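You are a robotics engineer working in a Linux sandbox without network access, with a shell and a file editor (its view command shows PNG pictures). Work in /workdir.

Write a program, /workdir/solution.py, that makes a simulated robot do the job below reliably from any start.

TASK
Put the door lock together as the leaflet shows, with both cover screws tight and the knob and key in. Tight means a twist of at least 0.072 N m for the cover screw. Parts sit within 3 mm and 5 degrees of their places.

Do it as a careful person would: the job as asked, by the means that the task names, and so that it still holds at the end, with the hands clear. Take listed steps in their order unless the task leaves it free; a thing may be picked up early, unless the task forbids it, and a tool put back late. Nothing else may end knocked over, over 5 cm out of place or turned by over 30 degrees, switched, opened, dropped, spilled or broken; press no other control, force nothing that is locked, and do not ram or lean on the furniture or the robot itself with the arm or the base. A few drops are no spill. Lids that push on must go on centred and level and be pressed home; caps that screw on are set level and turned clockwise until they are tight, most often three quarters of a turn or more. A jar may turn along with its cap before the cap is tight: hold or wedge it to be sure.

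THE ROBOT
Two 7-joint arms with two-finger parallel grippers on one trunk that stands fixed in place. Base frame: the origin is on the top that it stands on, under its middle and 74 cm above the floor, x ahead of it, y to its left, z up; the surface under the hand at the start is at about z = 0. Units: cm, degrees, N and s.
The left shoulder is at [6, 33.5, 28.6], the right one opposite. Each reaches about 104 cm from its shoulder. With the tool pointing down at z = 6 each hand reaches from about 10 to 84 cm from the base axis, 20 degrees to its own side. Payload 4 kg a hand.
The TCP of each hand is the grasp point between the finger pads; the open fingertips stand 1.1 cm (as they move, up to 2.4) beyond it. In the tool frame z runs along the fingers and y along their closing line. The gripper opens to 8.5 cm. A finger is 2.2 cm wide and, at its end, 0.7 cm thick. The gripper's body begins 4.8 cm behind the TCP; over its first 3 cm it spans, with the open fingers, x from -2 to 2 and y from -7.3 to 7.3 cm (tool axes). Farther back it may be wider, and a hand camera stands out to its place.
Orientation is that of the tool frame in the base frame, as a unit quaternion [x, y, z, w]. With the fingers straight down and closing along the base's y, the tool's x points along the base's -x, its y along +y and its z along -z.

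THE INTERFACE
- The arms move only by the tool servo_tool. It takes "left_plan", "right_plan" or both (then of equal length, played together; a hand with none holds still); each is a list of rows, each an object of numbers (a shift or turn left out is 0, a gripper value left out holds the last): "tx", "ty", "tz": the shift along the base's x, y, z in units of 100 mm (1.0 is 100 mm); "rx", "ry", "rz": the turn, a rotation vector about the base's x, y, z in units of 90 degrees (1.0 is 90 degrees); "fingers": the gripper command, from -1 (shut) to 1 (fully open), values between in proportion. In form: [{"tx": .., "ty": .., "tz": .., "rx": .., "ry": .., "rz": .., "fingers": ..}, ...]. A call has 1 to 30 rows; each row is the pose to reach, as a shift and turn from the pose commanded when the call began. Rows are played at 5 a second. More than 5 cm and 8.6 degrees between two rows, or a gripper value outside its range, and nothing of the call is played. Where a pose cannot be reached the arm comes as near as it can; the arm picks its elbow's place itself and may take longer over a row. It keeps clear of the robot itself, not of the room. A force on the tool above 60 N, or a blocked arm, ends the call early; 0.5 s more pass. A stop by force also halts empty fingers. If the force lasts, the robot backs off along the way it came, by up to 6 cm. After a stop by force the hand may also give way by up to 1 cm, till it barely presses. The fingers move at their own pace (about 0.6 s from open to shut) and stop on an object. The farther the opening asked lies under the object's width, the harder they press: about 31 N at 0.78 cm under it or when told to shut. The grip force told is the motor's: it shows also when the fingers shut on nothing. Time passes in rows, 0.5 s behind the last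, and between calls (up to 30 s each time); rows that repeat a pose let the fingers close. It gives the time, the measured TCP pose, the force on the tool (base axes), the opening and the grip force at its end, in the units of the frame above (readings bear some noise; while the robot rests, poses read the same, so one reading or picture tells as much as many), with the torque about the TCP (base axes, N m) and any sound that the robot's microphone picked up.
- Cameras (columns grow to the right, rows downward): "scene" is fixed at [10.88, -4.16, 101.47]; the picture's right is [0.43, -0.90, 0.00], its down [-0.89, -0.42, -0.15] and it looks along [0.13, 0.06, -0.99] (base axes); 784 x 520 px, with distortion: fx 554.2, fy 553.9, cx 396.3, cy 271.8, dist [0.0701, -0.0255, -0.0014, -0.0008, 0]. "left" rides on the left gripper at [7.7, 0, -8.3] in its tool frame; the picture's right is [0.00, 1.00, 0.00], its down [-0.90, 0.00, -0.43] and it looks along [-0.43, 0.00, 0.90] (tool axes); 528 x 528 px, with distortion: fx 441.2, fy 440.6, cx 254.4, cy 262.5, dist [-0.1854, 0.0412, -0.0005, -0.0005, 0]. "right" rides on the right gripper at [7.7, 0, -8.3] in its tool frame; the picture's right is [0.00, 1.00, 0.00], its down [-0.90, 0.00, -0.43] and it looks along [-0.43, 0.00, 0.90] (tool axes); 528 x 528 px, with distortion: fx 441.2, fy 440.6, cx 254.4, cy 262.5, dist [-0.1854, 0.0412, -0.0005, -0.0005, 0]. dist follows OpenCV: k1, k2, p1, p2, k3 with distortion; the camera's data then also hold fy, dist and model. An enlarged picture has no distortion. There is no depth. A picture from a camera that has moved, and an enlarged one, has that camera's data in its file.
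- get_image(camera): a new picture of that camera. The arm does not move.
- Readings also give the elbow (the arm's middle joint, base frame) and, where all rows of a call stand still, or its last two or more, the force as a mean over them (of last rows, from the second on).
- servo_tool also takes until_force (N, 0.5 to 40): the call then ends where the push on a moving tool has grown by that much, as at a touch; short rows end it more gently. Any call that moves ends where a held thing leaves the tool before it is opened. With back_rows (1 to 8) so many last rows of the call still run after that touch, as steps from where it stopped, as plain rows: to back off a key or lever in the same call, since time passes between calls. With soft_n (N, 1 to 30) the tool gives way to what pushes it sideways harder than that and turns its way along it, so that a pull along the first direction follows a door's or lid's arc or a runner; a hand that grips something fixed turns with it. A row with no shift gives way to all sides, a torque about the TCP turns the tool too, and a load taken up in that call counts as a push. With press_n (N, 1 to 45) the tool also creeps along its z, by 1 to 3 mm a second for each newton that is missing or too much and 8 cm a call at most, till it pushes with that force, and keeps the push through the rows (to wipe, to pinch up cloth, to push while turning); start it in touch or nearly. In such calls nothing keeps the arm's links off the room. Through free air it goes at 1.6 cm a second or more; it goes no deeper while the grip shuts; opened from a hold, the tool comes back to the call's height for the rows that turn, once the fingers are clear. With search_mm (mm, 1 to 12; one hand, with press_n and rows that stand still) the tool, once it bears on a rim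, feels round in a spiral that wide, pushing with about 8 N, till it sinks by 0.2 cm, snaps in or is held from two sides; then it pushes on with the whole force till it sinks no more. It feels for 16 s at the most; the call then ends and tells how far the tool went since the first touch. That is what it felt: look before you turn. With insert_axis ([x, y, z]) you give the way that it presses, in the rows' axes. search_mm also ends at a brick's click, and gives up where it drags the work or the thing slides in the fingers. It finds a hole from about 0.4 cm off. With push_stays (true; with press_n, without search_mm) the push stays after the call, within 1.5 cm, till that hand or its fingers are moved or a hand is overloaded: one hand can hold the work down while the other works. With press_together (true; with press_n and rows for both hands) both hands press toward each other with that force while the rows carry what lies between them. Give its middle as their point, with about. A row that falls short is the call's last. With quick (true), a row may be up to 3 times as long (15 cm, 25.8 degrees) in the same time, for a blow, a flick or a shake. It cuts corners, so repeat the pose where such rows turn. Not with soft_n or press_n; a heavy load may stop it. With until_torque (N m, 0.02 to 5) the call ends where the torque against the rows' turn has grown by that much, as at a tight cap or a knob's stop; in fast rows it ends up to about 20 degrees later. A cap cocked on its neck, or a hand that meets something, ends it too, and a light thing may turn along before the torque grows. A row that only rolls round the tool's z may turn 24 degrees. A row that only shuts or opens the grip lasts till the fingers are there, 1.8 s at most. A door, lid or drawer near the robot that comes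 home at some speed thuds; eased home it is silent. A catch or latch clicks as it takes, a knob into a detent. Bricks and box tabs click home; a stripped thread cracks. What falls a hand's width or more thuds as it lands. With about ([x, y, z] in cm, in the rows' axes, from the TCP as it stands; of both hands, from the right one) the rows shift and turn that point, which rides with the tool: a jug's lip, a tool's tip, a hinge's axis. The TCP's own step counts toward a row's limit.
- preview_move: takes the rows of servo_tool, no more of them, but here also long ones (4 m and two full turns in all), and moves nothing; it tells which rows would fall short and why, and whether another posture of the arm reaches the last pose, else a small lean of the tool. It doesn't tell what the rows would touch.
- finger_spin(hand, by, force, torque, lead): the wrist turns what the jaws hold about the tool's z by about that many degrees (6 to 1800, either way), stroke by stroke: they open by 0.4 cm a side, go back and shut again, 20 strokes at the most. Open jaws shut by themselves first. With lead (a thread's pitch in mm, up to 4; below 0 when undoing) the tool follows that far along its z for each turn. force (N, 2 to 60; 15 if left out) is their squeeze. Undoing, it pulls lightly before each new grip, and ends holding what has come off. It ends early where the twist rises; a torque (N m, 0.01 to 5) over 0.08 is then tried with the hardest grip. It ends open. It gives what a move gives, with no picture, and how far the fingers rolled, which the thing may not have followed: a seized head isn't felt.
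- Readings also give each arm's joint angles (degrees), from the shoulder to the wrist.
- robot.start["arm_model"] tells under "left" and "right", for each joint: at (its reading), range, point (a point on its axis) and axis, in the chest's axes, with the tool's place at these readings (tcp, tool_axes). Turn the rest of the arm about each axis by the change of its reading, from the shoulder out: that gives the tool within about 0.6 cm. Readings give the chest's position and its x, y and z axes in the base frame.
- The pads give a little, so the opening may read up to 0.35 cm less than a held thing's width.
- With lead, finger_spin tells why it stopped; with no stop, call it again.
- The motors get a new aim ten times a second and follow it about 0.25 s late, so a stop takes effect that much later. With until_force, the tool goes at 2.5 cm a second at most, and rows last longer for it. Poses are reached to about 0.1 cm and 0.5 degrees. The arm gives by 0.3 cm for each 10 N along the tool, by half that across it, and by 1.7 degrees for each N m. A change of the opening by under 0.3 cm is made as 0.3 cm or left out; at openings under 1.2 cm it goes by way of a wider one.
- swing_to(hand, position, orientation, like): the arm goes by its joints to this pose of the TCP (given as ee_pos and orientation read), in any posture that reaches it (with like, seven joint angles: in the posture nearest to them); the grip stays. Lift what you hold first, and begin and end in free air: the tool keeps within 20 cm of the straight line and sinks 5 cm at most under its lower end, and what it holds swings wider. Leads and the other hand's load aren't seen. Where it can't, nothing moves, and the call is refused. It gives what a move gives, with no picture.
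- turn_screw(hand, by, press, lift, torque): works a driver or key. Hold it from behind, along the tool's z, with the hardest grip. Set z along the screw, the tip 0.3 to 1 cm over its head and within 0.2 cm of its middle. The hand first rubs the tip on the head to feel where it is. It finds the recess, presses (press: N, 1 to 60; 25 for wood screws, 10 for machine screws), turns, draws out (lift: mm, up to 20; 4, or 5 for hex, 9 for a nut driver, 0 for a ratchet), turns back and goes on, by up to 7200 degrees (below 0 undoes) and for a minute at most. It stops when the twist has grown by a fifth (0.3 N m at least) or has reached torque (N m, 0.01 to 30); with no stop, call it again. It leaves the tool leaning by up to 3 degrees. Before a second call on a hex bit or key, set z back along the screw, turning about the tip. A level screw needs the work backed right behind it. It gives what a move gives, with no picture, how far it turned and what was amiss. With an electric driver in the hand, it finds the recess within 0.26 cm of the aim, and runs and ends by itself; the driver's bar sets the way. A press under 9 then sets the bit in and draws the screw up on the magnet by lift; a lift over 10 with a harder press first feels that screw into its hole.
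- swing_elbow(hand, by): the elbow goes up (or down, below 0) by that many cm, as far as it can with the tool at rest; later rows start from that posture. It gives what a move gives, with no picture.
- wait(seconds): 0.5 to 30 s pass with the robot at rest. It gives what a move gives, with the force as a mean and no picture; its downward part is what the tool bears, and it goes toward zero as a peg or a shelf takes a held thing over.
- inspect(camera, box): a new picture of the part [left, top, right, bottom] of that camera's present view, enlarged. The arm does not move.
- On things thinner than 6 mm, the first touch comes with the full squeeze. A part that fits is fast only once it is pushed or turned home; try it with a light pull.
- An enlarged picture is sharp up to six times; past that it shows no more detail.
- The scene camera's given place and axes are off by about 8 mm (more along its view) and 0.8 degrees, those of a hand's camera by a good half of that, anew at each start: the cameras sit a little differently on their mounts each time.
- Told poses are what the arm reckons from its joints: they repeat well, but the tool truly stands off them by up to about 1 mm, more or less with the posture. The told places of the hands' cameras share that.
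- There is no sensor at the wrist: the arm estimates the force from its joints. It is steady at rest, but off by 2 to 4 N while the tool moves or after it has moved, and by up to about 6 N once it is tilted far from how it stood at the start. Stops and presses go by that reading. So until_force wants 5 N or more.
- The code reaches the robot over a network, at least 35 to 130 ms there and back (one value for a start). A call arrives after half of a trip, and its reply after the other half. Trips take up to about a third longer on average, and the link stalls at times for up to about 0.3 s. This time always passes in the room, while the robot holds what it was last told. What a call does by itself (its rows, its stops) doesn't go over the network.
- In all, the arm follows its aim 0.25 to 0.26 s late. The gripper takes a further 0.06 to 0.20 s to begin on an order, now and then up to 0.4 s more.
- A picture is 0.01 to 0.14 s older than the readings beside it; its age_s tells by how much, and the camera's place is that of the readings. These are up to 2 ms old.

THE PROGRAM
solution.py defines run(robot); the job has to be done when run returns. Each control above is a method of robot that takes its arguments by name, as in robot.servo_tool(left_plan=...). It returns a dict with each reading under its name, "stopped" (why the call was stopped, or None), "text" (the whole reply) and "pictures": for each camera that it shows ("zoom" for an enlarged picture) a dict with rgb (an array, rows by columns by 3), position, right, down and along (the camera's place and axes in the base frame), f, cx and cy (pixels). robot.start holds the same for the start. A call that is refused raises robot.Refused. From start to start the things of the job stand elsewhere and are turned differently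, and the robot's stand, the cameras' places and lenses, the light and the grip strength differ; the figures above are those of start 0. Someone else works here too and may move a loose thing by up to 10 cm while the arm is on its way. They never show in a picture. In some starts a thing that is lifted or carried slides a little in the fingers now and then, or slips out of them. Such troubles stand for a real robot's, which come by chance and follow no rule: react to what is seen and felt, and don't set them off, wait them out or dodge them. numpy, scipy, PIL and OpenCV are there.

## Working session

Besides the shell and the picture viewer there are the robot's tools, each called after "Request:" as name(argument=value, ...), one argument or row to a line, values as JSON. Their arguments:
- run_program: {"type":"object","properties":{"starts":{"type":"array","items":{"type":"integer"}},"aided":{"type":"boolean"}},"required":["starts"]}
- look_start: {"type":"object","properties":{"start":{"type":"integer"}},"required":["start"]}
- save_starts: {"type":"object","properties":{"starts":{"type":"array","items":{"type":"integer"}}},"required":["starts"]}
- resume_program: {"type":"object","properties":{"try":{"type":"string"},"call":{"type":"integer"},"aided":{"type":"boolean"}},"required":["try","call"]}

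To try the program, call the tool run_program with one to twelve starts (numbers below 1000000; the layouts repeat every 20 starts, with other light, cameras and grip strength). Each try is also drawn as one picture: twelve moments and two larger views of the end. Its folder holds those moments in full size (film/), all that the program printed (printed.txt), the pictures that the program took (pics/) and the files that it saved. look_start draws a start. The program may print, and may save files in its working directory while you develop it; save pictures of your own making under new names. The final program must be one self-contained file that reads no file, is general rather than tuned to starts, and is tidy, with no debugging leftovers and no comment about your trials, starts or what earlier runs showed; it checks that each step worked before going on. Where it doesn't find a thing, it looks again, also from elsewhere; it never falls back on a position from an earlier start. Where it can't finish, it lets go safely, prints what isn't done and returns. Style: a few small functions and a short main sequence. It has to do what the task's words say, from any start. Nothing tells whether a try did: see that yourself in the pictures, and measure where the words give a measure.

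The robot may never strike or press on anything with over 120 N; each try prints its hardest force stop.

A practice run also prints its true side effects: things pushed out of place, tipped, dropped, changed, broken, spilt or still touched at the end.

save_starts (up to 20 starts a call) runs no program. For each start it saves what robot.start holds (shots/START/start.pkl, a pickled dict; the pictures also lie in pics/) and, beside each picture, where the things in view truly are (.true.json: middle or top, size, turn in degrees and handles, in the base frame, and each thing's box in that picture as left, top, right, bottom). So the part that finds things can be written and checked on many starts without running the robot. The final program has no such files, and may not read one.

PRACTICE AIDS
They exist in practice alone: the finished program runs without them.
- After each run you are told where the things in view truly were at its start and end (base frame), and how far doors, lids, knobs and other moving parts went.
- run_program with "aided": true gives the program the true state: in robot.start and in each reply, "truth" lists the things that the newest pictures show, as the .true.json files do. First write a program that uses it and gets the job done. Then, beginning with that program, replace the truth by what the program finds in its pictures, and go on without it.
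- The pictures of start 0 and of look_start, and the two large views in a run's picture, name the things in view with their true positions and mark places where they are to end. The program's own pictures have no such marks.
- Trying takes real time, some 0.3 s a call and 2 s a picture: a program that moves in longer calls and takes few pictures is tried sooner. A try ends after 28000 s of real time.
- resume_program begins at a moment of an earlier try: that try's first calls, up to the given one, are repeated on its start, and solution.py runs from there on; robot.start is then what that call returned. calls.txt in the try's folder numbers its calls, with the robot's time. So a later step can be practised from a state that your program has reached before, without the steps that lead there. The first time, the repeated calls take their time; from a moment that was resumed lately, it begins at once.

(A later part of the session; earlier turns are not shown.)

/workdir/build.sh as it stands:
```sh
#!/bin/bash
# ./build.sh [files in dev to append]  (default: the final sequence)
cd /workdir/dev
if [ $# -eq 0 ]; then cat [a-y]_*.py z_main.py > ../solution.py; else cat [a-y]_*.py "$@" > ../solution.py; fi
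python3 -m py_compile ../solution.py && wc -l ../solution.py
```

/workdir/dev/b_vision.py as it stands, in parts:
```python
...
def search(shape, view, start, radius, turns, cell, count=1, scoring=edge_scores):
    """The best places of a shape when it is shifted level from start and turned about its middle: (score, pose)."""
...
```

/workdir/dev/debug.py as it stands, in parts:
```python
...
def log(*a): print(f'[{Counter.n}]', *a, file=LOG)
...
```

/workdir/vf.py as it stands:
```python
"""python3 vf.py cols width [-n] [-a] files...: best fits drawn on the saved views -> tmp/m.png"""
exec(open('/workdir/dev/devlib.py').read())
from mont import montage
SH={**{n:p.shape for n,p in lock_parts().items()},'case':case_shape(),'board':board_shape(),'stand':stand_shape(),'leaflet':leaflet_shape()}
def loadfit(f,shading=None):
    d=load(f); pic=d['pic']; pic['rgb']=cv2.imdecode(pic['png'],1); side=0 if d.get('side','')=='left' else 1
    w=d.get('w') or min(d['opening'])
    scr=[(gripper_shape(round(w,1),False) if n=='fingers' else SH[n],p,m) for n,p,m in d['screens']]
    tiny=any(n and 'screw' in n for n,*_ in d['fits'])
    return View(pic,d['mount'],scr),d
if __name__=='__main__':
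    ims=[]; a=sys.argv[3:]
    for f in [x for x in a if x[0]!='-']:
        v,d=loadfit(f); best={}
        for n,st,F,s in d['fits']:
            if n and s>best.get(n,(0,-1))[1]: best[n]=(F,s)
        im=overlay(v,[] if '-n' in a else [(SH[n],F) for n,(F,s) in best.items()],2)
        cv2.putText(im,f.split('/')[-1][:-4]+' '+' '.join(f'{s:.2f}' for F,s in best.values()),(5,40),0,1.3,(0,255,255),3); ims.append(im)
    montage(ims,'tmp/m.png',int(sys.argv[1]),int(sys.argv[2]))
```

```bash
cd /workdir; python3 sm.py runs/056_*; grep "LETTING\|DROPPED" runs/056_*/log.txt | sed 's/runs.056_start//; s/.log.txt//' | grep DROPPED | cut -c1-70; sed -n '/===== tightening/,$p' runs/056_start81/log.txt | grep -v " reg\|STOP\|creep -0" | cut -c1-140 | sed -n '1,/===== knob/p' | tail -22
```

```text
056_start81 607 fin:N4 dea:p2s1D1 lev1 lev2 lev3 fol:p2s1D1N4 lat cov:s1 scr1:s1 scr2:p2f1s4N1 tig kno:p3s20D1N7 key
056_start82 444 fin:N2 dea:p2f1s2N1 lev1 lev2 lev3 fol FAIL lat:f4s6N113
056_start83 557 fin:N6 dea:p2D1 lev1 lev2 lev3 fol:p2D1N27 lat cov scr1:p2s1D1 scr2:p2s6 tig kno key:p2D1
056_start84 518 fin:N11 dea:p2s1 lev1 lev2 lev3 fol:p2D1 lat:s4 cov scr1:p2s3 scr2:p3f1s2T1 tig:s1 kno key
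056_start85 946 fin:N12 dea lev1 lev2 lev3 fol:p4f4s2D1N11 lat:p2s9D1N1 cov:p2D1N1 scr1:p3f1s4D1N3 scr2:p4s5D1N1 tig kno FAIL key:D1N94
056_start86 585 fin:N5 dea lev1 lev2:p2D1 lev3 FAIL fol:p2f3D2N170
056_start87 484 fin:N12 dea lev1 lev2 lev3 fol:D1 lat cov:s1 scr1:p3f1s2 scr2:p2s1 tig kno key:s2
056_start88 557 fin:N4 dea:p3D1 lev1 lev2 lev3 fol:p2D1 lat:f1N1 cov:p2D1N1 scr1:p2s1 scr2:p2 tig kno key
81:[74] DROPPED dead bolt -13.88 6.43 11.45 | -3.8 -15.3 -31.2 w 3.84 
81:[205] DROPPED follower 6.86 7.58 4.05 | 0.2 -0.2 -0.3 w 3.0 None
81:[440] DROPPED knob 3.97 10.45 5.31 | -0.1 0.2 -2.7 w 5.84 None
83:[82] DROPPED dead bolt -13.18 -5.10 2.88 | -0.1 -0.1 -9.4 w 3.84 No
83:[215] DROPPED follower 3.04 -0.27 4.02 | 0.0 -0.1 -0.1 w 2.95 None
83:[353] DROPPED screw 1 2.67 13.19 1.72 | -93.1 38.6 106.1 w 2.08 Non
83:[525] DROPPED key 13.54 4.36 4.16 | 0.1 -0.1 2.0 w 1.6 None
84:[206] DROPPED follower 2.31 -2.69 2.14 | 0.0 0.1 -0.2 w 3.0 None
85:[192] DROPPED follower 6.09 1.66 4.03 | -0.2 0.2 -13.0 w 2.95 None
85:[341] DROPPED latch 11.04 7.13 8.99 | -0.3 0.1 73.6 w 1.88 None
85:[421] DROPPED cover -1.97 -9.71 4.38 | -0.3 -0.1 -0.1 w 3.67 None
85:[482] DROPPED screw 1 2.36 -0.90 6.67 | 27.5 2.6 -166.6 w 2.05 None
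85:[573] DROPPED knob 10.50 0.66 5.02 | -0.2 0.0 1.6 w 6.0 None
85:[742] DROPPED key 2.89 2.55 4.22 | -0.2 -0.2 0.6 w 1.68 None
86:[135] DROPPED lever 2 -1.15 4.82 4.35 | 0.0 0.0 0.0 w 3.4 None
86:[238] DROPPED follower 2.19 4.72 4.10 | -0.3 0.2 11.8 w 2.97 None
86:[374] DROPPED follower 3.37 6.00 4.14 | 0.3 -0.1 -6.9 w 0.0 None
87:[193] DROPPED follower 2.42 -2.65 2.14 | -0.3 0.3 -0.1 w 3.04 None
88:[93] DROPPED dead bolt -1.03 10.58 4.02 | -0.2 0.1 -43.9 w 0.0 None
88:[218] DROPPED follower 2.67 15.35 3.94 | -0.2 -0.1 -49.3 w 2.99 Non
88:[322] DROPPED cover -3.66 -14.69 4.26 | -0.1 -0.0 -0.2 w 0.0 None
[532] creep 2.60 False left [ 0.08 -0.03  2.06] F [-2.2 -0.3  0. ]
[534] creep 2.34 False left [-0.03 -0.01  2.05] F [-2.6  1.4 -1.1]
[536] measure 0.80 (5: 0.80) 0.75 hand 0.04 0.12 -0.01 | 1.1 -0.1 0.1  off -0.11 0.42 1.88 | 1.0 -0.3 0.1 w 4.77
[541] measure 0.76 (5: 0.76) 0.70 hand -0.00 0.07 -0.00 | 0.7 -0.1 0.1  off -0.03 0.02 5.02 | 0.3 -0.4 0.2 w 4.77
[544] measure 0.78 (5: 0.78) 0.69 hand 0.03 0.04 -0.01 | 0.4 0.1 -0.1  off -0.03 0.04 3.46 | 0.7 0.2 0.2 w 4.77
[546] creep 3.65 False left [0.05 0.04 3.37] F [-1.5  1.8 -1.1]
[548] creep 3.71 False left [-0.04  0.02  3.42] F [-0.9  2.6 -0.9]
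[550] creep 3.70 False left [ 0.02 -0.01  3.42] F [-0.9  1.2 -1. ]
[552] creep 3.74 False left [-0.01 -0.04  2.29] F [-1.3  1.7 -0.7]
[554] creep 2.59 False left [0.01 0.02 2.29] F [-1.7  2.4 -0.6]
[556] creep 2.61 False left [0.   0.01 2.06] F [-0.3  0.7 -1.3]
[558] creep 2.31 False left [-0.02  0.02  2.27] F [-2.2  1.9 -1.2]
[560] creep 2.61 False left [0.03 0.05 1.9 ] F [-2.2  3.1  0.5]
[562] creep 2.21 False left [ 0.11 -0.02  1.38] F [ 0.9  0.8 -3.2]
[564] creep 1.56 False left [ 0.07 -0.08  1.45] F [ 0.8  0.6 -2.5]
[566] measure 0.69 (5: 0.74) 0.67 hand 0.00 -0.05 0.04 | -0.1 -0.5 0.4  off -0.14 0.49 1.30 | -0.5 -0.8 0.8 w 4.72
[571] measure 0.74 (5: 0.77) 0.68 hand -0.03 0.00 -0.04 | -0.5 0.4 -0.3  off -0.00 -0.07 4.95 | -0.7 0.3 -0.3 w 4.72
[574] measure 0.75 (5: 0.78) 0.69 hand 0.00 -0.04 0.04 | 0.1 -0.0 0.0  off 0.02 -0.04 3.51 | -0.1 0.3 -0.2 w 4.72
[576] creep 3.61 True left [-0.05  0.01  0.14] F [-5.   1.   2.1]
[578] measure 0.77 (5: 0.79) 0.68 hand 0.11 0.03 -0.02 | 0.2 -0.8 0.6  off 0.05 0.04 0.04 | 0.1 -0.8 0.9 w 4.72
[582] examine knob r 0.93 0.88 2.44 -2.76 0.42 | 0.0 0.0 0.8 0.88
[582] ===== knob t 925.1
```

```bash
cd /workdir; sed -n '/===== follower/,$p' runs/056_start82/log.txt | grep -v " reg\|creep -0" | cut -c1-150 | awk '!/NO$/ || n++<14' | head -50; grep "examine knob" runs/056_start82/log.txt | head -3 | cut -c1-120
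```

```text
[212] ===== follower t 342.5
[212] PLAN latch 13.49 15.82 0.01 | 0.0 0.0 0.1 -> [ 2.4 -2. ] left hold 0 [90.1  0.   1.6  1.3]
[217] examine latch l 0.75 (4: 0.78) 0.75 13.48 15.76 -0.02 | 0.0 0.1 0.2 0.78
[219] examine latch l 0.80 (4: 0.84) 0.79 13.48 15.80 -0.01 | 0.0 0.0 0.2 0.84
[221]   STOP servo_tool stopped in row 7 (left hand): the force on the tool changed by as much as was asked; the c
[221] creep 2.28 False left [ 0.09 -0.05  1.33] F [ 0.2 -1.4  1.6]
[222]   STOP servo_tool stopped in row 3 (left hand): the force on the tool changed by as much as was asked; the c
[222] creep 1.33 False left [ 0.07 -0.02  1.31] F [ 0.9 -1.1  2.7]
[224] pick False w [1.57, 2.69]
[224] PLAN latch 13.48 15.80 -0.01 | 0.0 0.0 0.2 -> [ 2.4 -2. ] right hold 0 [270.1   0.    1.6   1.8]
[232] examine latch r 0.68 (4: 0.73) 0.66 13.52 15.71 -0.03 | 0.0 0.1 0.4 0.73
[234] examine latch r 0.80 (4: 0.85) 0.83 13.48 15.76 0.00 | -0.0 0.1 0.4 0.85
[236]   STOP servo_tool stopped in row 8 (right hand): the force on the tool changed by as much as was asked; the 
[236] creep 2.25 False left [0.02 0.   1.1 ] F [ 0.3 -1.6 -1.1]
[237]   STOP servo_tool stopped in row 3 (right hand): the force on the tool changed by as much as was asked; the 
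[237] creep 1.10 False left [0.03 0.03 1.1 ] F [ 0.1 -0.7 -0.6]
[239] pick False w [1.57, 1.6]
[239] PLAN latch 13.48 15.76 0.00 | -0.0 0.1 0.4 -> [ 2.4 -2. ] right hold 0 [90.3  0.   1.6  2.4]
[244] examine latch r 0.81 (4: 0.81) 0.81 13.46 15.74 0.04 | 0.1 0.1 0.2 0.80
[246] examine latch r 0.81 (4: 0.83) 0.73 13.44 15.69 -0.02 | 0.1 0.0 0.3 0.83
[248]   STOP servo_tool stopped in row 8 (right hand): the force on the tool changed by as much as was asked; the 
[248] creep 2.23 False left [0.01 0.07 1.11] F [ 0.5 -0.5  0.1]
[249]   STOP servo_tool stopped in row 4 (right hand): the force on the tool changed by as much as was asked; the 
[249] creep 1.11 False left [0.01 0.06 1.13] F [ 2.3 -1.5 -1.1]
[251] pick False w [1.57, 1.6]
[251] PLAN latch 13.44 15.69 -0.02 | 0.1 0.0 0.3 -> [ 2.4 -2. ] left hold 0 [270.1   0.    1.6   2.8]
[251] PLAN knob 2.78 15.74 -0.04 | 0.0 0.1 20.4 -> [13.5 -4.5] right hold 0 [355.3 -10.    6.4   1. ]
[256] examine knob r 0.12 (4: 0.17) 0.16 2.78 15.74 -0.04 | 0.0 0.1 20.4 NO
[256] pick False w [1.57, 6.43]
[265] examine knob l 0.18 (4: 0.27) 0.24 13.48 -4.48 0.28 | 0.0 0.1 0.0 NO
[266] examine knob l 0.43 (4: 0.46) 0.41 8.21 18.57 0.00 | 0.0 0.0 22.6 NO
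[267] examine knob l 0.29 (14: 0.43) 0.33 19.86 2.65 -0.59 | -52.6 57.7 72.5 NO
[268] examine knob l 0.45 (14: 0.45) 0.38 14.36 17.95 1.34 | -103.2 4.7 142.2 NO
[269] examine knob l 0.31 (14: 0.38) 0.34 13.16 20.46 1.20 | 55.8 55.9 -76.8 NO
[270] examine knob l 0.36 (14: 0.39) 0.39 13.16 21.63 1.20 | 55.8 55.9 -76.8 NO
[271] examine knob l 0.23 (14: 0.43) 0.31 19.85 13.58 -0.59 | -52.6 57.7 72.5 NO
[272] examine knob l 0.32 (14: 0.48) 0.38 10.63 13.83 0.42 | -65.3 49.3 90.0 NO
[276] examine knob l 0.28 (4: 0.32) 0.31 13.48 -4.48 0.28 | 0.0 0.1 0.0 NO
[277] examine knob l 0.41 (14: 0.42) 0.33 11.84 14.00 1.33 | -0.0 72.1 0.1 NO
[278] examine knob l 0.38 (4: 0.38) 0.38 9.59 18.75 0.00 | 0.0 0.1 -14.9 NO
[279] examine knob l 0.29 (14: 0.47) 0.46 11.16 25.22 0.43 | 59.0 53.9 -81.2 NO
[280] examine knob l 0.26 (14: 0.33) 0.33 23.28 21.04 0.41 | 100.5 9.4 -138.5 NO
[444] unfinished latch Unfinished('the knob was not found')
[46] examine knob l 0.27 (4: 0.30) 0.27 13.50 -4.50 0.30 | 0.0 0.0 0.0 NO
[47] examine knob l 1.00 0.99 2.80 15.72 -0.05 | -0.0 0.0 20.4 0.99
[256] examine knob r 0.12 (4: 0.17) 0.16 2.78 15.74 -0.04 | 0.0 0.1 20.4 NO
```

```bash
cd /workdir; python3 vf.py 4 400 runs/056_start82/fits/{047_ex0,217_ex0,234_ex0,244_ex0,256_ex0,266_ex0,278_ex0,279_ex0}.pkl
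```

```text
(no output)
```

View /workdir/tmp/m.png

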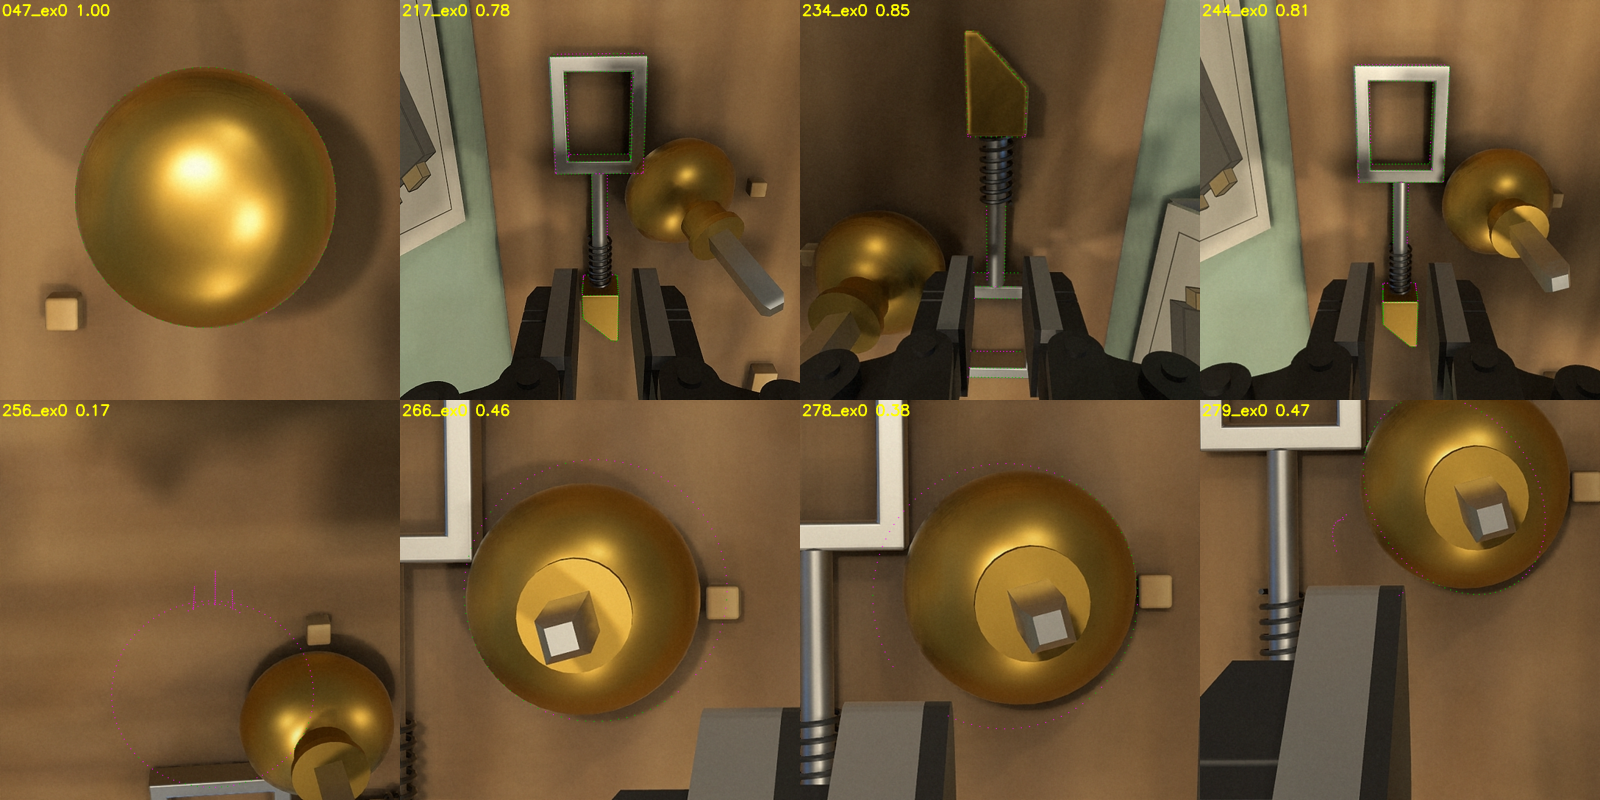

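```bash
cd /workdir; sed -n '/===== findingtheparts/,/===== follower/p' runs/056_start82/log.txt | grep "PLAN\|pick\|STOP\|=====\|travel\|creep.*False\|PREV" | cut -c1-130 | head -30; python3 - <<'EOF'
import cv2,numpy as np,glob
F=sorted(glob.glob('/workdir/runs/056_start82/film/*.png'))[:8]
ims=[]
for f in F:
    im=cv2.imread(f); im=cv2.resize(im[40:340,150:550],(400,300)); cv2.putText(im,f.split('/')[-1],(5,20),0,.6,(0,255,255),2); ims.append(im)
cv2.imwrite('/workdir/tmp/m.png',np.vstack([np.hstack(ims[:4]),np.hstack(ims[4:])]))
EOF
```

```text
[49] ===== findingtheparts t 90.3
[49] PLAN dead bolt -11.12 13.19 -0.07 | 0.0 -0.0 -40.2 -> [-2.4  0. ] right hold 0 [229.8   0.    4.2   1.2]
[58] pick False w [8.51, 4.22]
[70] PLAN dead bolt -5.93 13.61 -0.11 | 0.0 0.0 -40.3 -> [-3.1 11.1] left hold 2 [49.6  0.   3.6  2.9]
[78] pick True w [1.98, 4.22]
[80] travel l [30.4 10.2  5. ] err 0.31 0.3 [ 57  31  19 128 -24  24  27] drift 24
[81]   STOP servo_tool stopped in row 7 (left hand): the force on the tool changed by as much as was asked; the c
[81] creep 1.51 False left [0.01 0.06 0.26] F [-0.8 -0.7  0.8]
[83] PLAN dead bolt -3.09 11.16 0.00 | 0.0 0.0 45.1 -> [-2.4  0. ] left hold 0 [135.  -20.    4.2   1.2]
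[91] pick True w [2.59, 4.22]
[100]   STOP servo_tool stopped in row 11 (left hand): the force on the tool changed by as much as was asked; the 
[100] creep 2.70 False left [0.03 0.02 0.05] F [-0.6 -0.1  3.4]
[106] ===== deadbolt t 205.0
[106] PLAN lever 1 4.41 31.05 0.81 | 0.0 0.0 0.1 -> [-2.4  0. ] left hold 0 [90.   0.   3.8  1.1]
[116] pick True w [2.21, 4.22]
[131] ===== lever1 t 234.9
[131] PLAN lever 2 -1.75 31.08 0.83 | 0.0 0.0 -0.0 -> [-2.4  0. ] right hold 0 [270.   10.    3.8   1.3]
[144] pick True w [2.69, 2.21]
[159] ===== lever2 t 274.3
[159] PLAN lever 3 -8.01 31.05 0.79 | 0.0 0.0 0.0 -> [-2.4  0. ] right hold 0 [269.9  10.    3.8   1.3]
[169] pick True w [2.69, 2.21]
[184] ===== lever3 t 303.7
[184] PLAN follower 13.79 31.03 0.01 | 0.0 0.0 -20.1 -> [ 2.4 -2.7] left hold 0 [219.8   0.    3.4   1.1]
[197] pick True w [1.76, 2.69]
[212] ===== follower t 342.5
```

View /workdir/tmp/m.png

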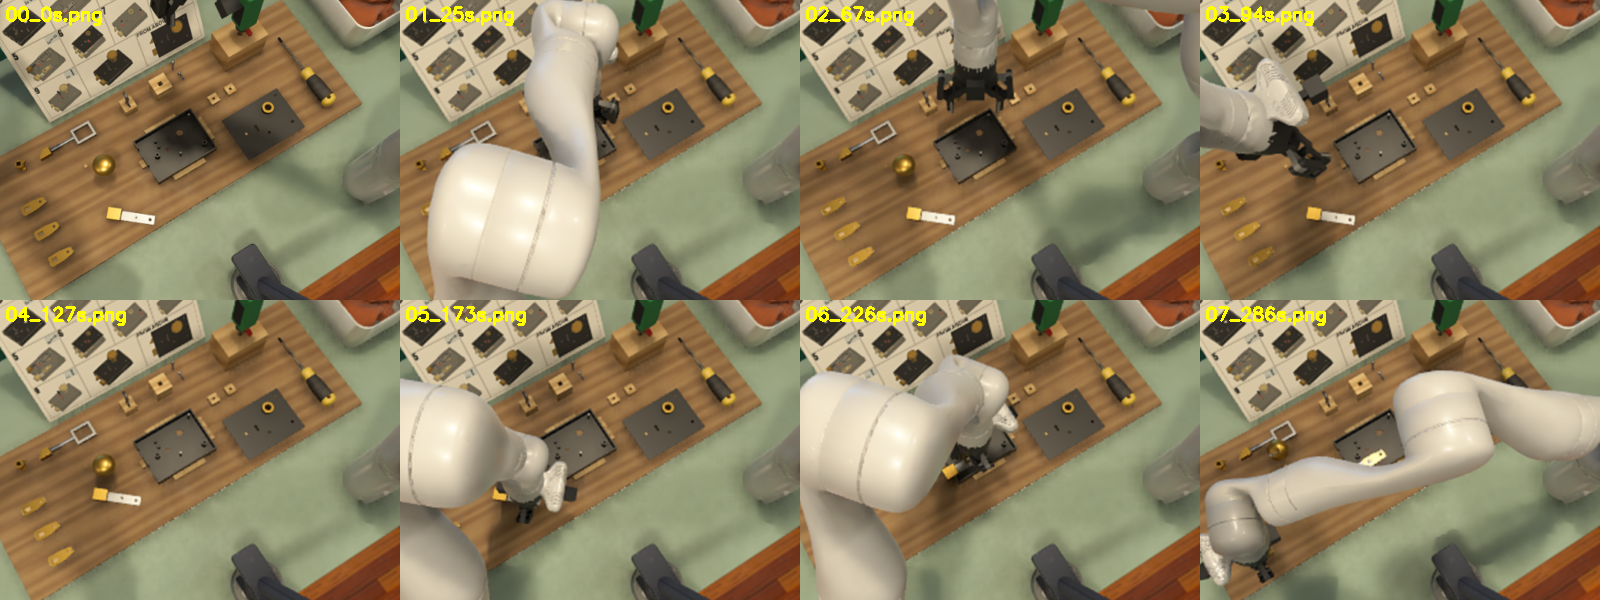

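```bash
cd /workdir; sed -n '/DROPPED knob/,$p' runs/056_start81/log.txt | grep -v " reg\|STOP\|creep -0\|NO$" | cut -c1-140 | head -22; echo; sed -n '/DROPPED key/,$p' runs/056_start85/log.txt | grep -v " reg\|STOP\|creep -0" | cut -c1-110 | head -12; echo;  sed -n '/DROPPED foll/,$p' runs/056_start86/log.txt | grep -v " reg\|STOP\|creep -0\|NO$" | cut -c1-140 | head -36
```

```text
[440] DROPPED knob 3.97 10.45 5.31 | -0.1 0.2 -2.7 w 5.84 None
[452] examine knob l 0.73 (14: 0.74) 0.64 2.65 11.66 0.42 | 14.8 71.0 -20.4 0.66
[457] examine knob l 0.27 (14: 0.62) 0.42 19.19 21.13 -0.58 | 3.3 72.5 21.4 0.62
[462] examine knob l 0.59 (14: 0.69) 0.51 2.75 11.77 0.46 | 24.9 67.7 -9.1 0.69
[462] PLAN knob 2.75 11.77 0.46 | 24.9 67.7 -9.1 -> NONE
[467] examine knob l 0.76 (7: 0.76) 0.64 2.73 11.67 0.41 | 15.1 71.0 -20.9 0.76
[471] examine knob l 0.70 (14: 0.70) 0.54 2.78 11.78 0.47 | 24.9 67.7 -9.2 0.66
[471] PLAN knob 2.78 11.78 0.47 | 24.9 67.7 -9.2 -> [-1.6 25.6] right hold 1 [153.1   0.    5.2   5.6]
[479] examine knob r 0.83 (7: 0.83) 0.78 2.86 11.76 0.42 | 24.9 67.7 -9.2 0.82
[481] examine knob r 0.89 (7: 0.89) 0.72 2.87 11.75 0.46 | 25.0 67.7 -9.2 0.86
[483] creep 4.22 True left [ 0.05 -0.02  0.06] F [-0.9  2.4 -0.4]
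[484] shut 4.77 21.9
[484] pick True w [8.53, 4.77]
[487] creep 1.46 True left [-0.02  0.03  0.05] F [-1.6  1.7 -1.3]
[489] PLAN knob -1.59 25.59 0.45 | 36.3 63.1 -25.9 -> [ 2.4 -2.7] right hold 1 [-46.4  39.    6.4   1.3]
[494] examine knob r 0.81 (7: 0.81) 0.61 -1.68 25.61 0.45 | 36.2 63.1 -25.8 0.74
[496] examine knob r 0.80 (14: 0.80) 0.56 -1.65 25.60 0.44 | 36.2 63.1 -25.8 0.70
[498] creep 4.03 True left [ 0.03 -0.01  0.01] F [-0.6  2.8  1.1]
[499] shut 4.77 21.6
[499] pick True w [8.53, 4.77]
[502] measure 0.79 (5: 0.84) 0.82 hand -0.01 -0.07 0.03 | 0.0 0.5 -0.1  off -2.51 16.66 3.63 | 0.0 0.8 -30.2 w 4.77
[505] travel r [31.4 -8.3 13.2] err 0.09 0.2 [86 47 47 96 -9 74 50] drift 46

[742] DROPPED key 2.89 2.55 4.22 | -0.2 -0.2 0.6 w 1.68 None
[750] examine key r 0.24 (4: 0.28) 0.28 13.59 4.23 0.23 | -0.0 -0.1 1.0 NO
[751] examine key r 0.16 (6: 0.18) 0.00 5.07 -11.75 1.94 | 94.0 0.9 1.0 NO
[752] examine key r 0.16 (6: 0.30) 0.19 5.07 -11.75 1.94 | -1.2 131.0 -122.1 NO
[756] examine key r 0.25 (4: 0.25) 0.06 13.59 4.23 0.23 | -0.0 -0.1 1.0 NO
[757] examine key r 0.10 (6: 0.46) 0.17 -3.91 1.02 3.22 | -50.2 98.5 -91.9 NO
[765] examine key l 0.20 (4: 0.20) 0.07 13.59 4.23 0.23 | -0.0 -0.1 1.0 NO
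[766] examine key l 0.30 (6: 0.41) 0.30 -8.39 -14.83 1.85 | -72.6 71.4 -66.7 NO
[767] examine key l 0.14 (6: 0.49) 0.26 -3.01 -14.81 1.86 | -71.8 -73.0 67.9 NO
[768] examine key l 0.27 (6: 0.50) 0.50 -3.00 -14.74 1.86 | 72.8 -71.6 -66.6 NO
[769] examine key l 0.20 (6: 0.20) 0.00 -8.39 -14.83 1.85 | 71.6 72.8 68.1 NO
[777] examine key r 0.32 (4: 0.32) 0.09 13.59 4.23 0.23 | -0.0 -0.1 1.0 NO

[238] DROPPED follower 2.19 4.72 4.10 | -0.3 0.2 11.8 w 2.97 None
[260] examine follower r 0.49 (8: 0.63) 0.42 2.97 6.34 1.55 | 73.2 72.1 68.1 0.63
[292] examine follower l 0.67 (4: 0.69) 0.68 3.45 5.90 0.38 | 0.0 -0.0 79.8 0.65
[298] examine follower l 0.67 (4: 0.67) 0.63 3.51 5.90 0.42 | 0.0 -0.0 89.2 0.62
[298] PLAN follower 3.51 5.90 0.42 | 0.0 -0.0 89.2 -> [ 2.4 -2.7] right hold 0 [209.  -30.    2.4   2.6]
[306] pick False w [8.51, 2.37]
[344] examine follower l 0.61 (4: 0.64) 0.64 3.42 5.90 0.40 | 0.0 -0.0 95.5 0.62
[349] examine follower l 0.71 (4: 0.71) 0.61 3.52 5.90 0.40 | 0.0 -0.0 93.1 0.63
[349] PLAN follower 3.52 5.90 0.40 | 0.0 -0.0 93.1 -> [ 2.4 -2.7] right hold 0 [232.9 -20.    2.2   4.8]
[357] examine follower r 0.55 (4: 0.55) 0.48 3.34 5.82 0.23 | 3.5 0.3 86.1 0.55
[359] examine follower r 0.48 (4: 0.63) 0.48 3.29 6.00 0.34 | 7.8 0.4 6.8 0.63
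[359] pick False w [8.51, 2.37]
[359] PLAN follower 3.29 6.00 0.34 | 7.8 0.4 6.8 -> [ 2.4 -2.7] left hold 0 [26.6 30.   2.7  2.5]
[367] examine follower l 0.77 (4: 0.77) 0.56 3.48 5.98 0.40 | 0.0 0.0 3.1 0.56
[369] examine follower l 0.67 (4: 0.79) 0.69 3.48 6.00 0.40 | 0.0 0.0 -6.7 0.65
[371] creep 2.44 True left [-0.05 -0.01 -0.06] F [ 0.4  0.2 -0.5]
[372] shut 1.63 27.0
[372] pick True w [1.63, 2.37]
[374] DROPPED follower 3.37 6.00 4.14 | 0.3 -0.1 -6.9 w 0.0 None
[399] examine follower r 0.55 (8: 0.62) 0.41 0.05 5.12 1.14 | -3.7 -123.7 -127.6 0.62
[585] unfinished follower Unfinished('the follower was not found')
```

```bash
cd /workdir; grep "examine key" runs/056_start85/log.txt | awk '{split($0,a," "); if ($(NF-7)>-5 && $(NF-7)<2 && $(NF-6)>-3 && $(NF-6)<5) print}' | cut -c1-110 | head -12; python3 vf.py 4 400 runs/056_start85/fits/757_ex0.pkl runs/056_start86/fits/{260_ex0,298_ex0,357_ex0,369_ex0,399_ex0}.pkl runs/056_start81/fits/{462_ex0,502_me0}.pkl; sed -n '/^.502. measure/,/^.530/p' runs/056_start81/log.txt | grep -v "STOP\|creep -0"| cut -c1-130 | head -12
```

```text
[757] examine key r 0.10 (6: 0.46) 0.17 -3.91 1.02 3.22 | -50.2 98.5 -91.9 NO
[502] measure 0.79 (5: 0.84) 0.82 hand -0.01 -0.07 0.03 | 0.0 0.5 -0.1  off -2.51 16.66 3.63 | 0.0 0.8 -30.2 w 4.77
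[505] travel r [31.4 -8.3 13.2] err 0.09 0.2 [86 47 47 96 -9 74 50] drift 46
[506]  reg 0.93 0.93 -0.03 -0.00 -0.00 | -0.0 0.0 -0.1
[507] measure 0.60 (5: 0.76) 0.74 hand -0.10 0.50 0.04 | 4.8 0.7 -0.5  off -0.04 0.54 4.98 | 4.8 0.9 -0.3 w 4.77
[509] travel r [31.4 -8.3 13.1] err 0.09 0.4 [88 50 47 94 -7 77 48] drift 46
[510]  reg 0.93 0.93 0.01 -0.00 -0.01 | -0.0 0.0 -0.0
[511] measure 0.70 (5: 0.73) 0.69 hand -0.01 0.02 -0.02 | -0.1 -0.0 0.0  off -0.00 -0.04 5.04 | -0.0 -0.3 0.3 w 4.77
[513]  reg 0.86 0.86 -0.00 -0.00 0.01 | -0.0 0.0 0.0
[514] measure 0.69 (23: 0.75) 0.25 hand 0.02 -0.03 0.02 | -0.0 0.1 -0.1  off 0.02 0.04 3.51 | -0.0 -0.2 -0.4 w 4.77
[516] creep 3.60 False left [0.01 0.01 3.41] F [-1.6  1.9 -0.5]
[518] creep 3.71 False left [0.   0.03 3.43] F [-2.   0.7 -0.6]
[520] creep 3.74 False left [ 0.06 -0.06  3.46] F [-2.3  1.5  0.2]
```

View /workdir/tmp/m.png

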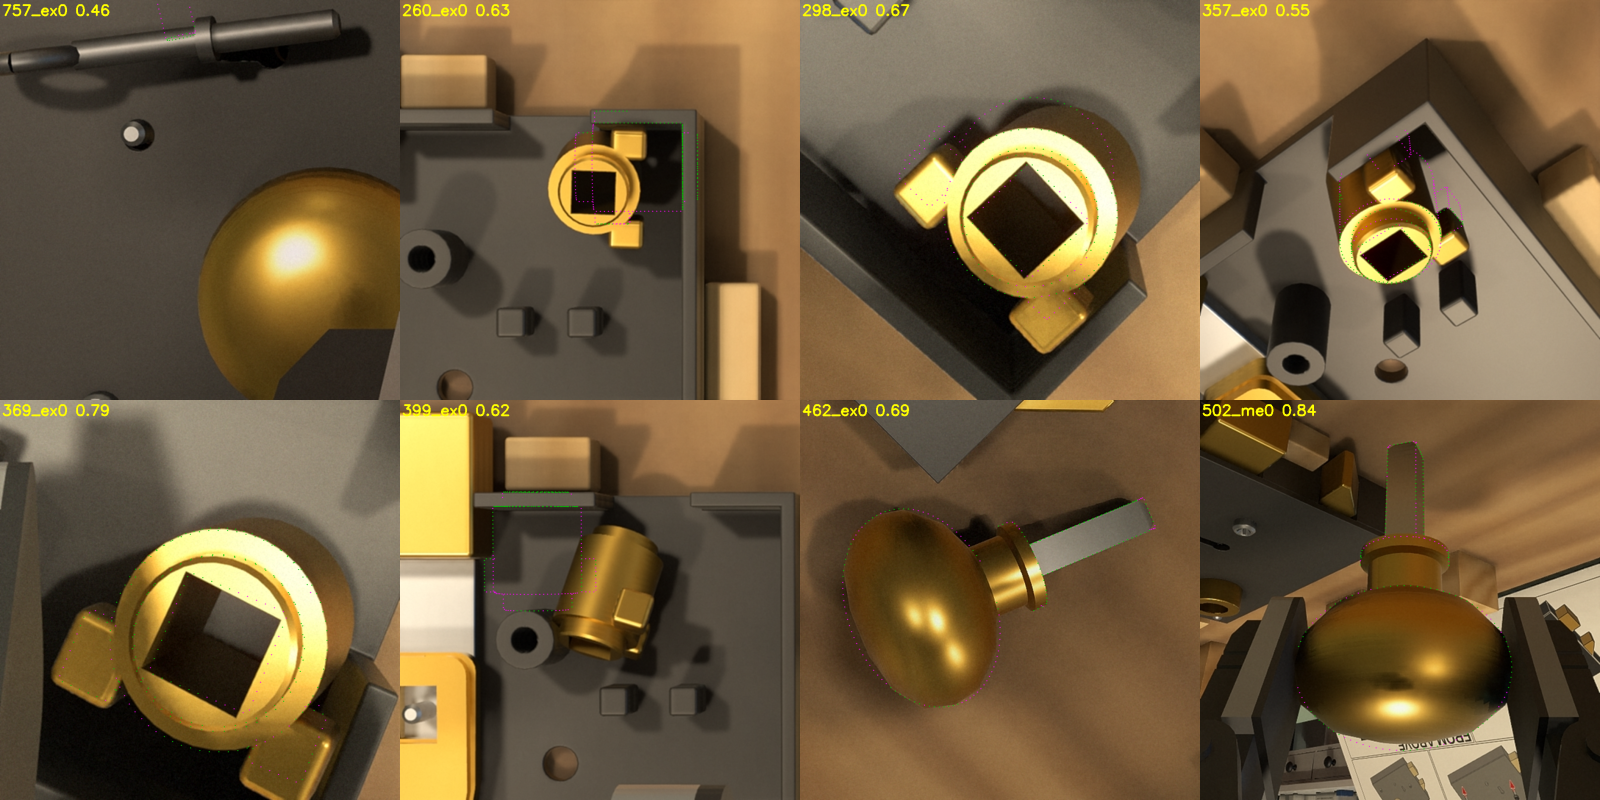

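```bash
cd /workdir; cat dev/t67.py | cut -c1-260; ls runs/056_start81/pics | grep png | awk -F_ '$1>=590 && $1<=640' | tr '\n' ' ' | cut -c1-400
```

```text
import sys; B=sys.argv[1:]
exec(open('/workdir/dev/t66.py').read().rsplit("if __name__",1)[0])
def sp_(tol,L):
    shape, corners = Shape(0.04,tol), rectangle(-0.4, 0.4, -0.4, 0.4)
    shape.loop(corners, 0)
    for x, y in corners: shape.line((x, y, 0), (x, y, L))
    shape.slab(corners, 0, 1.5); return shape
for r,n,v,F,d in cases(B):
    out=[]
    for tol,L in ((0.04,1),(0.015,1),(0.015,0.6),(0.01,0.6)):
        sp=sp_(tol,L)
        fits=sorted([locate(sp,v,[F],0.6,range(t,t+15,3),LYING) for t in range(0,90,15)],key=lambda f:-f[1])
        ys=[(float(wrap(heading((inv(F)@f)[:,0]),90)),s) for f,s in fits]
        o=next((y for y in ys if abs(wrap(y[0]-ys[0][0],90))>3),(0,0))
        out.append('%5.1f %.2f (%5.1f %.2f)'%(*ys[0],*o))
    print(r[5:].replace('start',''),'|'.join(out))
590_right.png 591_zoom.png 593_right.png 594_zoom.png 616_right.png 617_zoom.png 621_right.png 622_zoom.png 624_right.png 625_zoom.png 628_right.png 629_zoom.png 632_right.png 633_zoom.png 638_zoom.png 640_zoom.png 
```

```bash
cd /workdir; ./build.sh >/dev/null; cat dev/t66.py | cut -c1-260; python3 dev/t67.py '056_*' | cut -c1-120
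```

```text
import sys,os,glob,re,json; A=sys.argv[1:]; sys.argv=['x']
exec(open('/workdir/vf.py').read().split("if __name__")[0])
def cases(pats):
    for r in sorted(sum((glob.glob(f'runs/{p}') for p in pats),[])):
        L=open(r+'/log.txt').read().split('\n'); part=None; first=False
        zooms=[(f,json.load(open(f))) for f in sorted(glob.glob(r+'/pics/*_zoom.json'),key=lambda f:int(f.split('/')[-1].split('_')[0]))]
        for l in L:
            m=re.search(r'PLAN (\D+\d?) -?\d',l)
            if m: part=m[1].strip()
            if 'pick True' in l: first=part=='knob'
            if first and 'measure' in l:
                first=False; n=int(l[1:l.index(']')]); fs=[f for f in glob.glob(f'{r}/fits/{n:03d}_me*.pkl')]
                v,d=loadfit(fs[0]); F=max(d['fits'],key=lambda f:f[3])[2]
                same=[f for f,j in zooms if norm(np.array(j['position'])-v.told[:3,3])<0.05]
                if len(same)<2: continue
                j=json.load(open(same[-1])); j['rgb']=cv2.imread(same[-1][:-4]+'png')[...,::-1].copy()
                yield r,n,View(j,v.mount),F,d
if __name__=='__main__':
    sp=spindle_shape(); ims=[]
    for r,n,v,F,d in cases(A):
        fits=[locate(sp,v,[F],0.6,range(t,t+15,3),LYING) for t in range(0,90,15)]
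        ys=[(round(float(wrap(heading((inv(F)@f)[:,0]),90)),1),round(s,2)) for f,s in fits]
        print(r[5:],n,*ys); f,s=best_fit(fits)
        im=overlay(v,[(sp,f)],1); cv2.putText(im,r[5:]+' %.2f'%s,(5,40),0,1.3,(0,255,255),3); ims.append(im)
    montage(ims,'tmp/m.png',4,440)
056_81 -15.0 0.82 (  1.8 0.78)|  1.7 0.62 (-15.1 0.56)|-15.2 0.63 (  1.7 0.55)|-15.2 0.60 (  1.7 0.47)
056_83   0.7 0.91 ( 41.5 0.41)|  0.6 0.91 ( 41.6 0.41)|  0.6 0.94 ( 41.6 0.45)|  0.6 0.76 ( 41.6 0.45)
056_84 -10.8 0.96 ( 31.1 0.51)|-10.6 0.86 ( 31.1 0.48)|-10.9 0.90 ( 24.2 0.47)|-10.9 0.75 ( 24.2 0.46)
056_85   0.3 0.97 ( 41.2 0.44)|  0.2 0.96 ( 41.2 0.44)|  0.2 0.95 ( 41.2 0.45)|  0.2 0.69 (-41.1 0.46)
056_85 -13.3 0.88 ( 28.6 0.43)|-13.5 0.87 ( 28.6 0.43)|-13.5 0.93 ( 28.7 0.45)|-13.5 0.92 ( 28.7 0.45)
056_87   0.5 0.83 ( 40.9 0.42)|  0.5 0.84 (-41.7 0.41)|  0.5 0.85 (-41.7 0.46)|  0.6 0.73 ( 40.9 0.45)
056_88  -6.9 1.00 (-28.1 0.75)| -7.1 0.83 (-28.4 0.68)| -7.1 0.83 (-28.6 0.63)| -7.1 0.83 (-28.5 0.61)
```

```bash
cd /workdir; cat > dev/t73.py <<'EOF'
import sys,re,glob,pickle,numpy as np
from scipy.spatial.transform import Rotation as R
for f in sorted(sum((glob.glob(f'runs/{r}_*/log.txt') for r in sys.argv[1:]),[])):
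    knob=None; near=[]; fell=False; moved=False; early=False; step='a'
    for l in open(f):
        if '===== tight' in l: step='z'
        m=re.search(r'(examine|PLAN) (\D+\d?) .*?(-?[\d.]+) (-?[\d.]+) (-?[\d.]+) \| (\S+) (\S+) (\S+)(.*)',l)
        if not m: 
            if 'pick True' in l and cur=='knob': moved=True; early=step=='a'; break
            continue
        p=np.array([float(m[i]) for i in (3,4,5)]); M=R.from_rotvec([float(m[i]) for i in (6,7,8)],degrees=True).as_matrix(); n=m[2].strip()
        if m[1]=='PLAN':
            cur=n
            if knob is not None and n!='knob':
                L={'dead bolt':(0,9),'latch':(-2,11)}.get(n,(0,3) if n[:3]=='lev' else (0,0))
                P=[p+M[:,1]*t for t in np.linspace(*L,9)]+([p+M[:,2]*2] if n[:3]=='scr' else [])
                d=min(np.hypot(*(q-knob)[:2]) for q in P)
                if d<8 and n not in('cover',): near.append(f'{n[:3]}{d:.1f}')
        if n=='knob' and m[1]=='examine':
            if knob is None and 'NO' not in m[9]: knob=p
            elif knob is not None and 'NO' not in m[9] and M[2,2]<.8: fell=True
    if knob is not None and np.hypot(knob[0]-13.5,knob[1]+4.5)>1: print(f.split('/')[1].replace('start',''),knob[:2].round(),*near[:5],'FELL'*fell,'early'*early)
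EOF
python3 dev/t73.py 043 048 050 052 056
```

```text
(no output)
```

```bash
cd /workdir; sed -i "s/m=re.search(r'(examine|PLAN) (\\\\D+\\\\d?) .\*?/m=re.search(r'(examine|PLAN) (dead bolt|lever \\\\d|screw \\\\d|\\\\w+) (?:.*? )?/" dev/t73.py; grep -n "m=re.search" dev/t73.py | cut -c1-160; python3 dev/t73.py 043 048 050 052 056
```

```text
7:        m=re.search(r'(examine|PLAN) (dead bolt|lever \d|screw \d|\w+) (?:.*? )?(-?[\d.]+) (-?[\d.]+) (-?[\d.]+) \| (\S+) (\S+) (\S+)(.*)',l)
043_13 [12. -9.]  
043_14 [13. -9.]  
043_16 [ 16. -14.]  
043_17 [ 16. -10.] scr7.3  
043_18 [13. 12.] scr7.6  
043_19 [ 12. -13.]  
043_6 [12. -9.] scr7.6  
048_42 [ 3. 16.]  
048_43 [11. -8.] scr5.4 scr6.0  
048_45 [ 15. -12.] scr3.4  early
048_47 [ 13. -15.]  
048_48 [13. 14.]  
050_66 [11. -9.] scr7.4  
050_69 [ 15. -10.]  
050_70 [ 11. -15.] scr7.1 scr7.0  
050_72 [ 12. -11.] scr6.3 scr4.1  early
050_73 [12. -9.]  
050_74 [13. -9.]  
050_75 [ 16. -13.]  
052_62 [ 3. 16.] lev2.6 lev2.6 FELL early
052_65 [ 15. -12.] scr3.0  early
052_76 [ 15. -14.]  
052_77 [ 16. -10.] scr7.2  
052_78 [13. 12.] scr7.5  
052_79 [ 12. -13.]  
056_82 [ 3. 16.] dea5.3 dea7.4  
056_83 [11. -8.] scr5.2 scr6.0  
056_85 [ 15. -12.] scr3.3  early
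056_86 [11. -9.]  
056_87 [ 13. -15.]  
056_88 [13. 14.] lat5.1  
```

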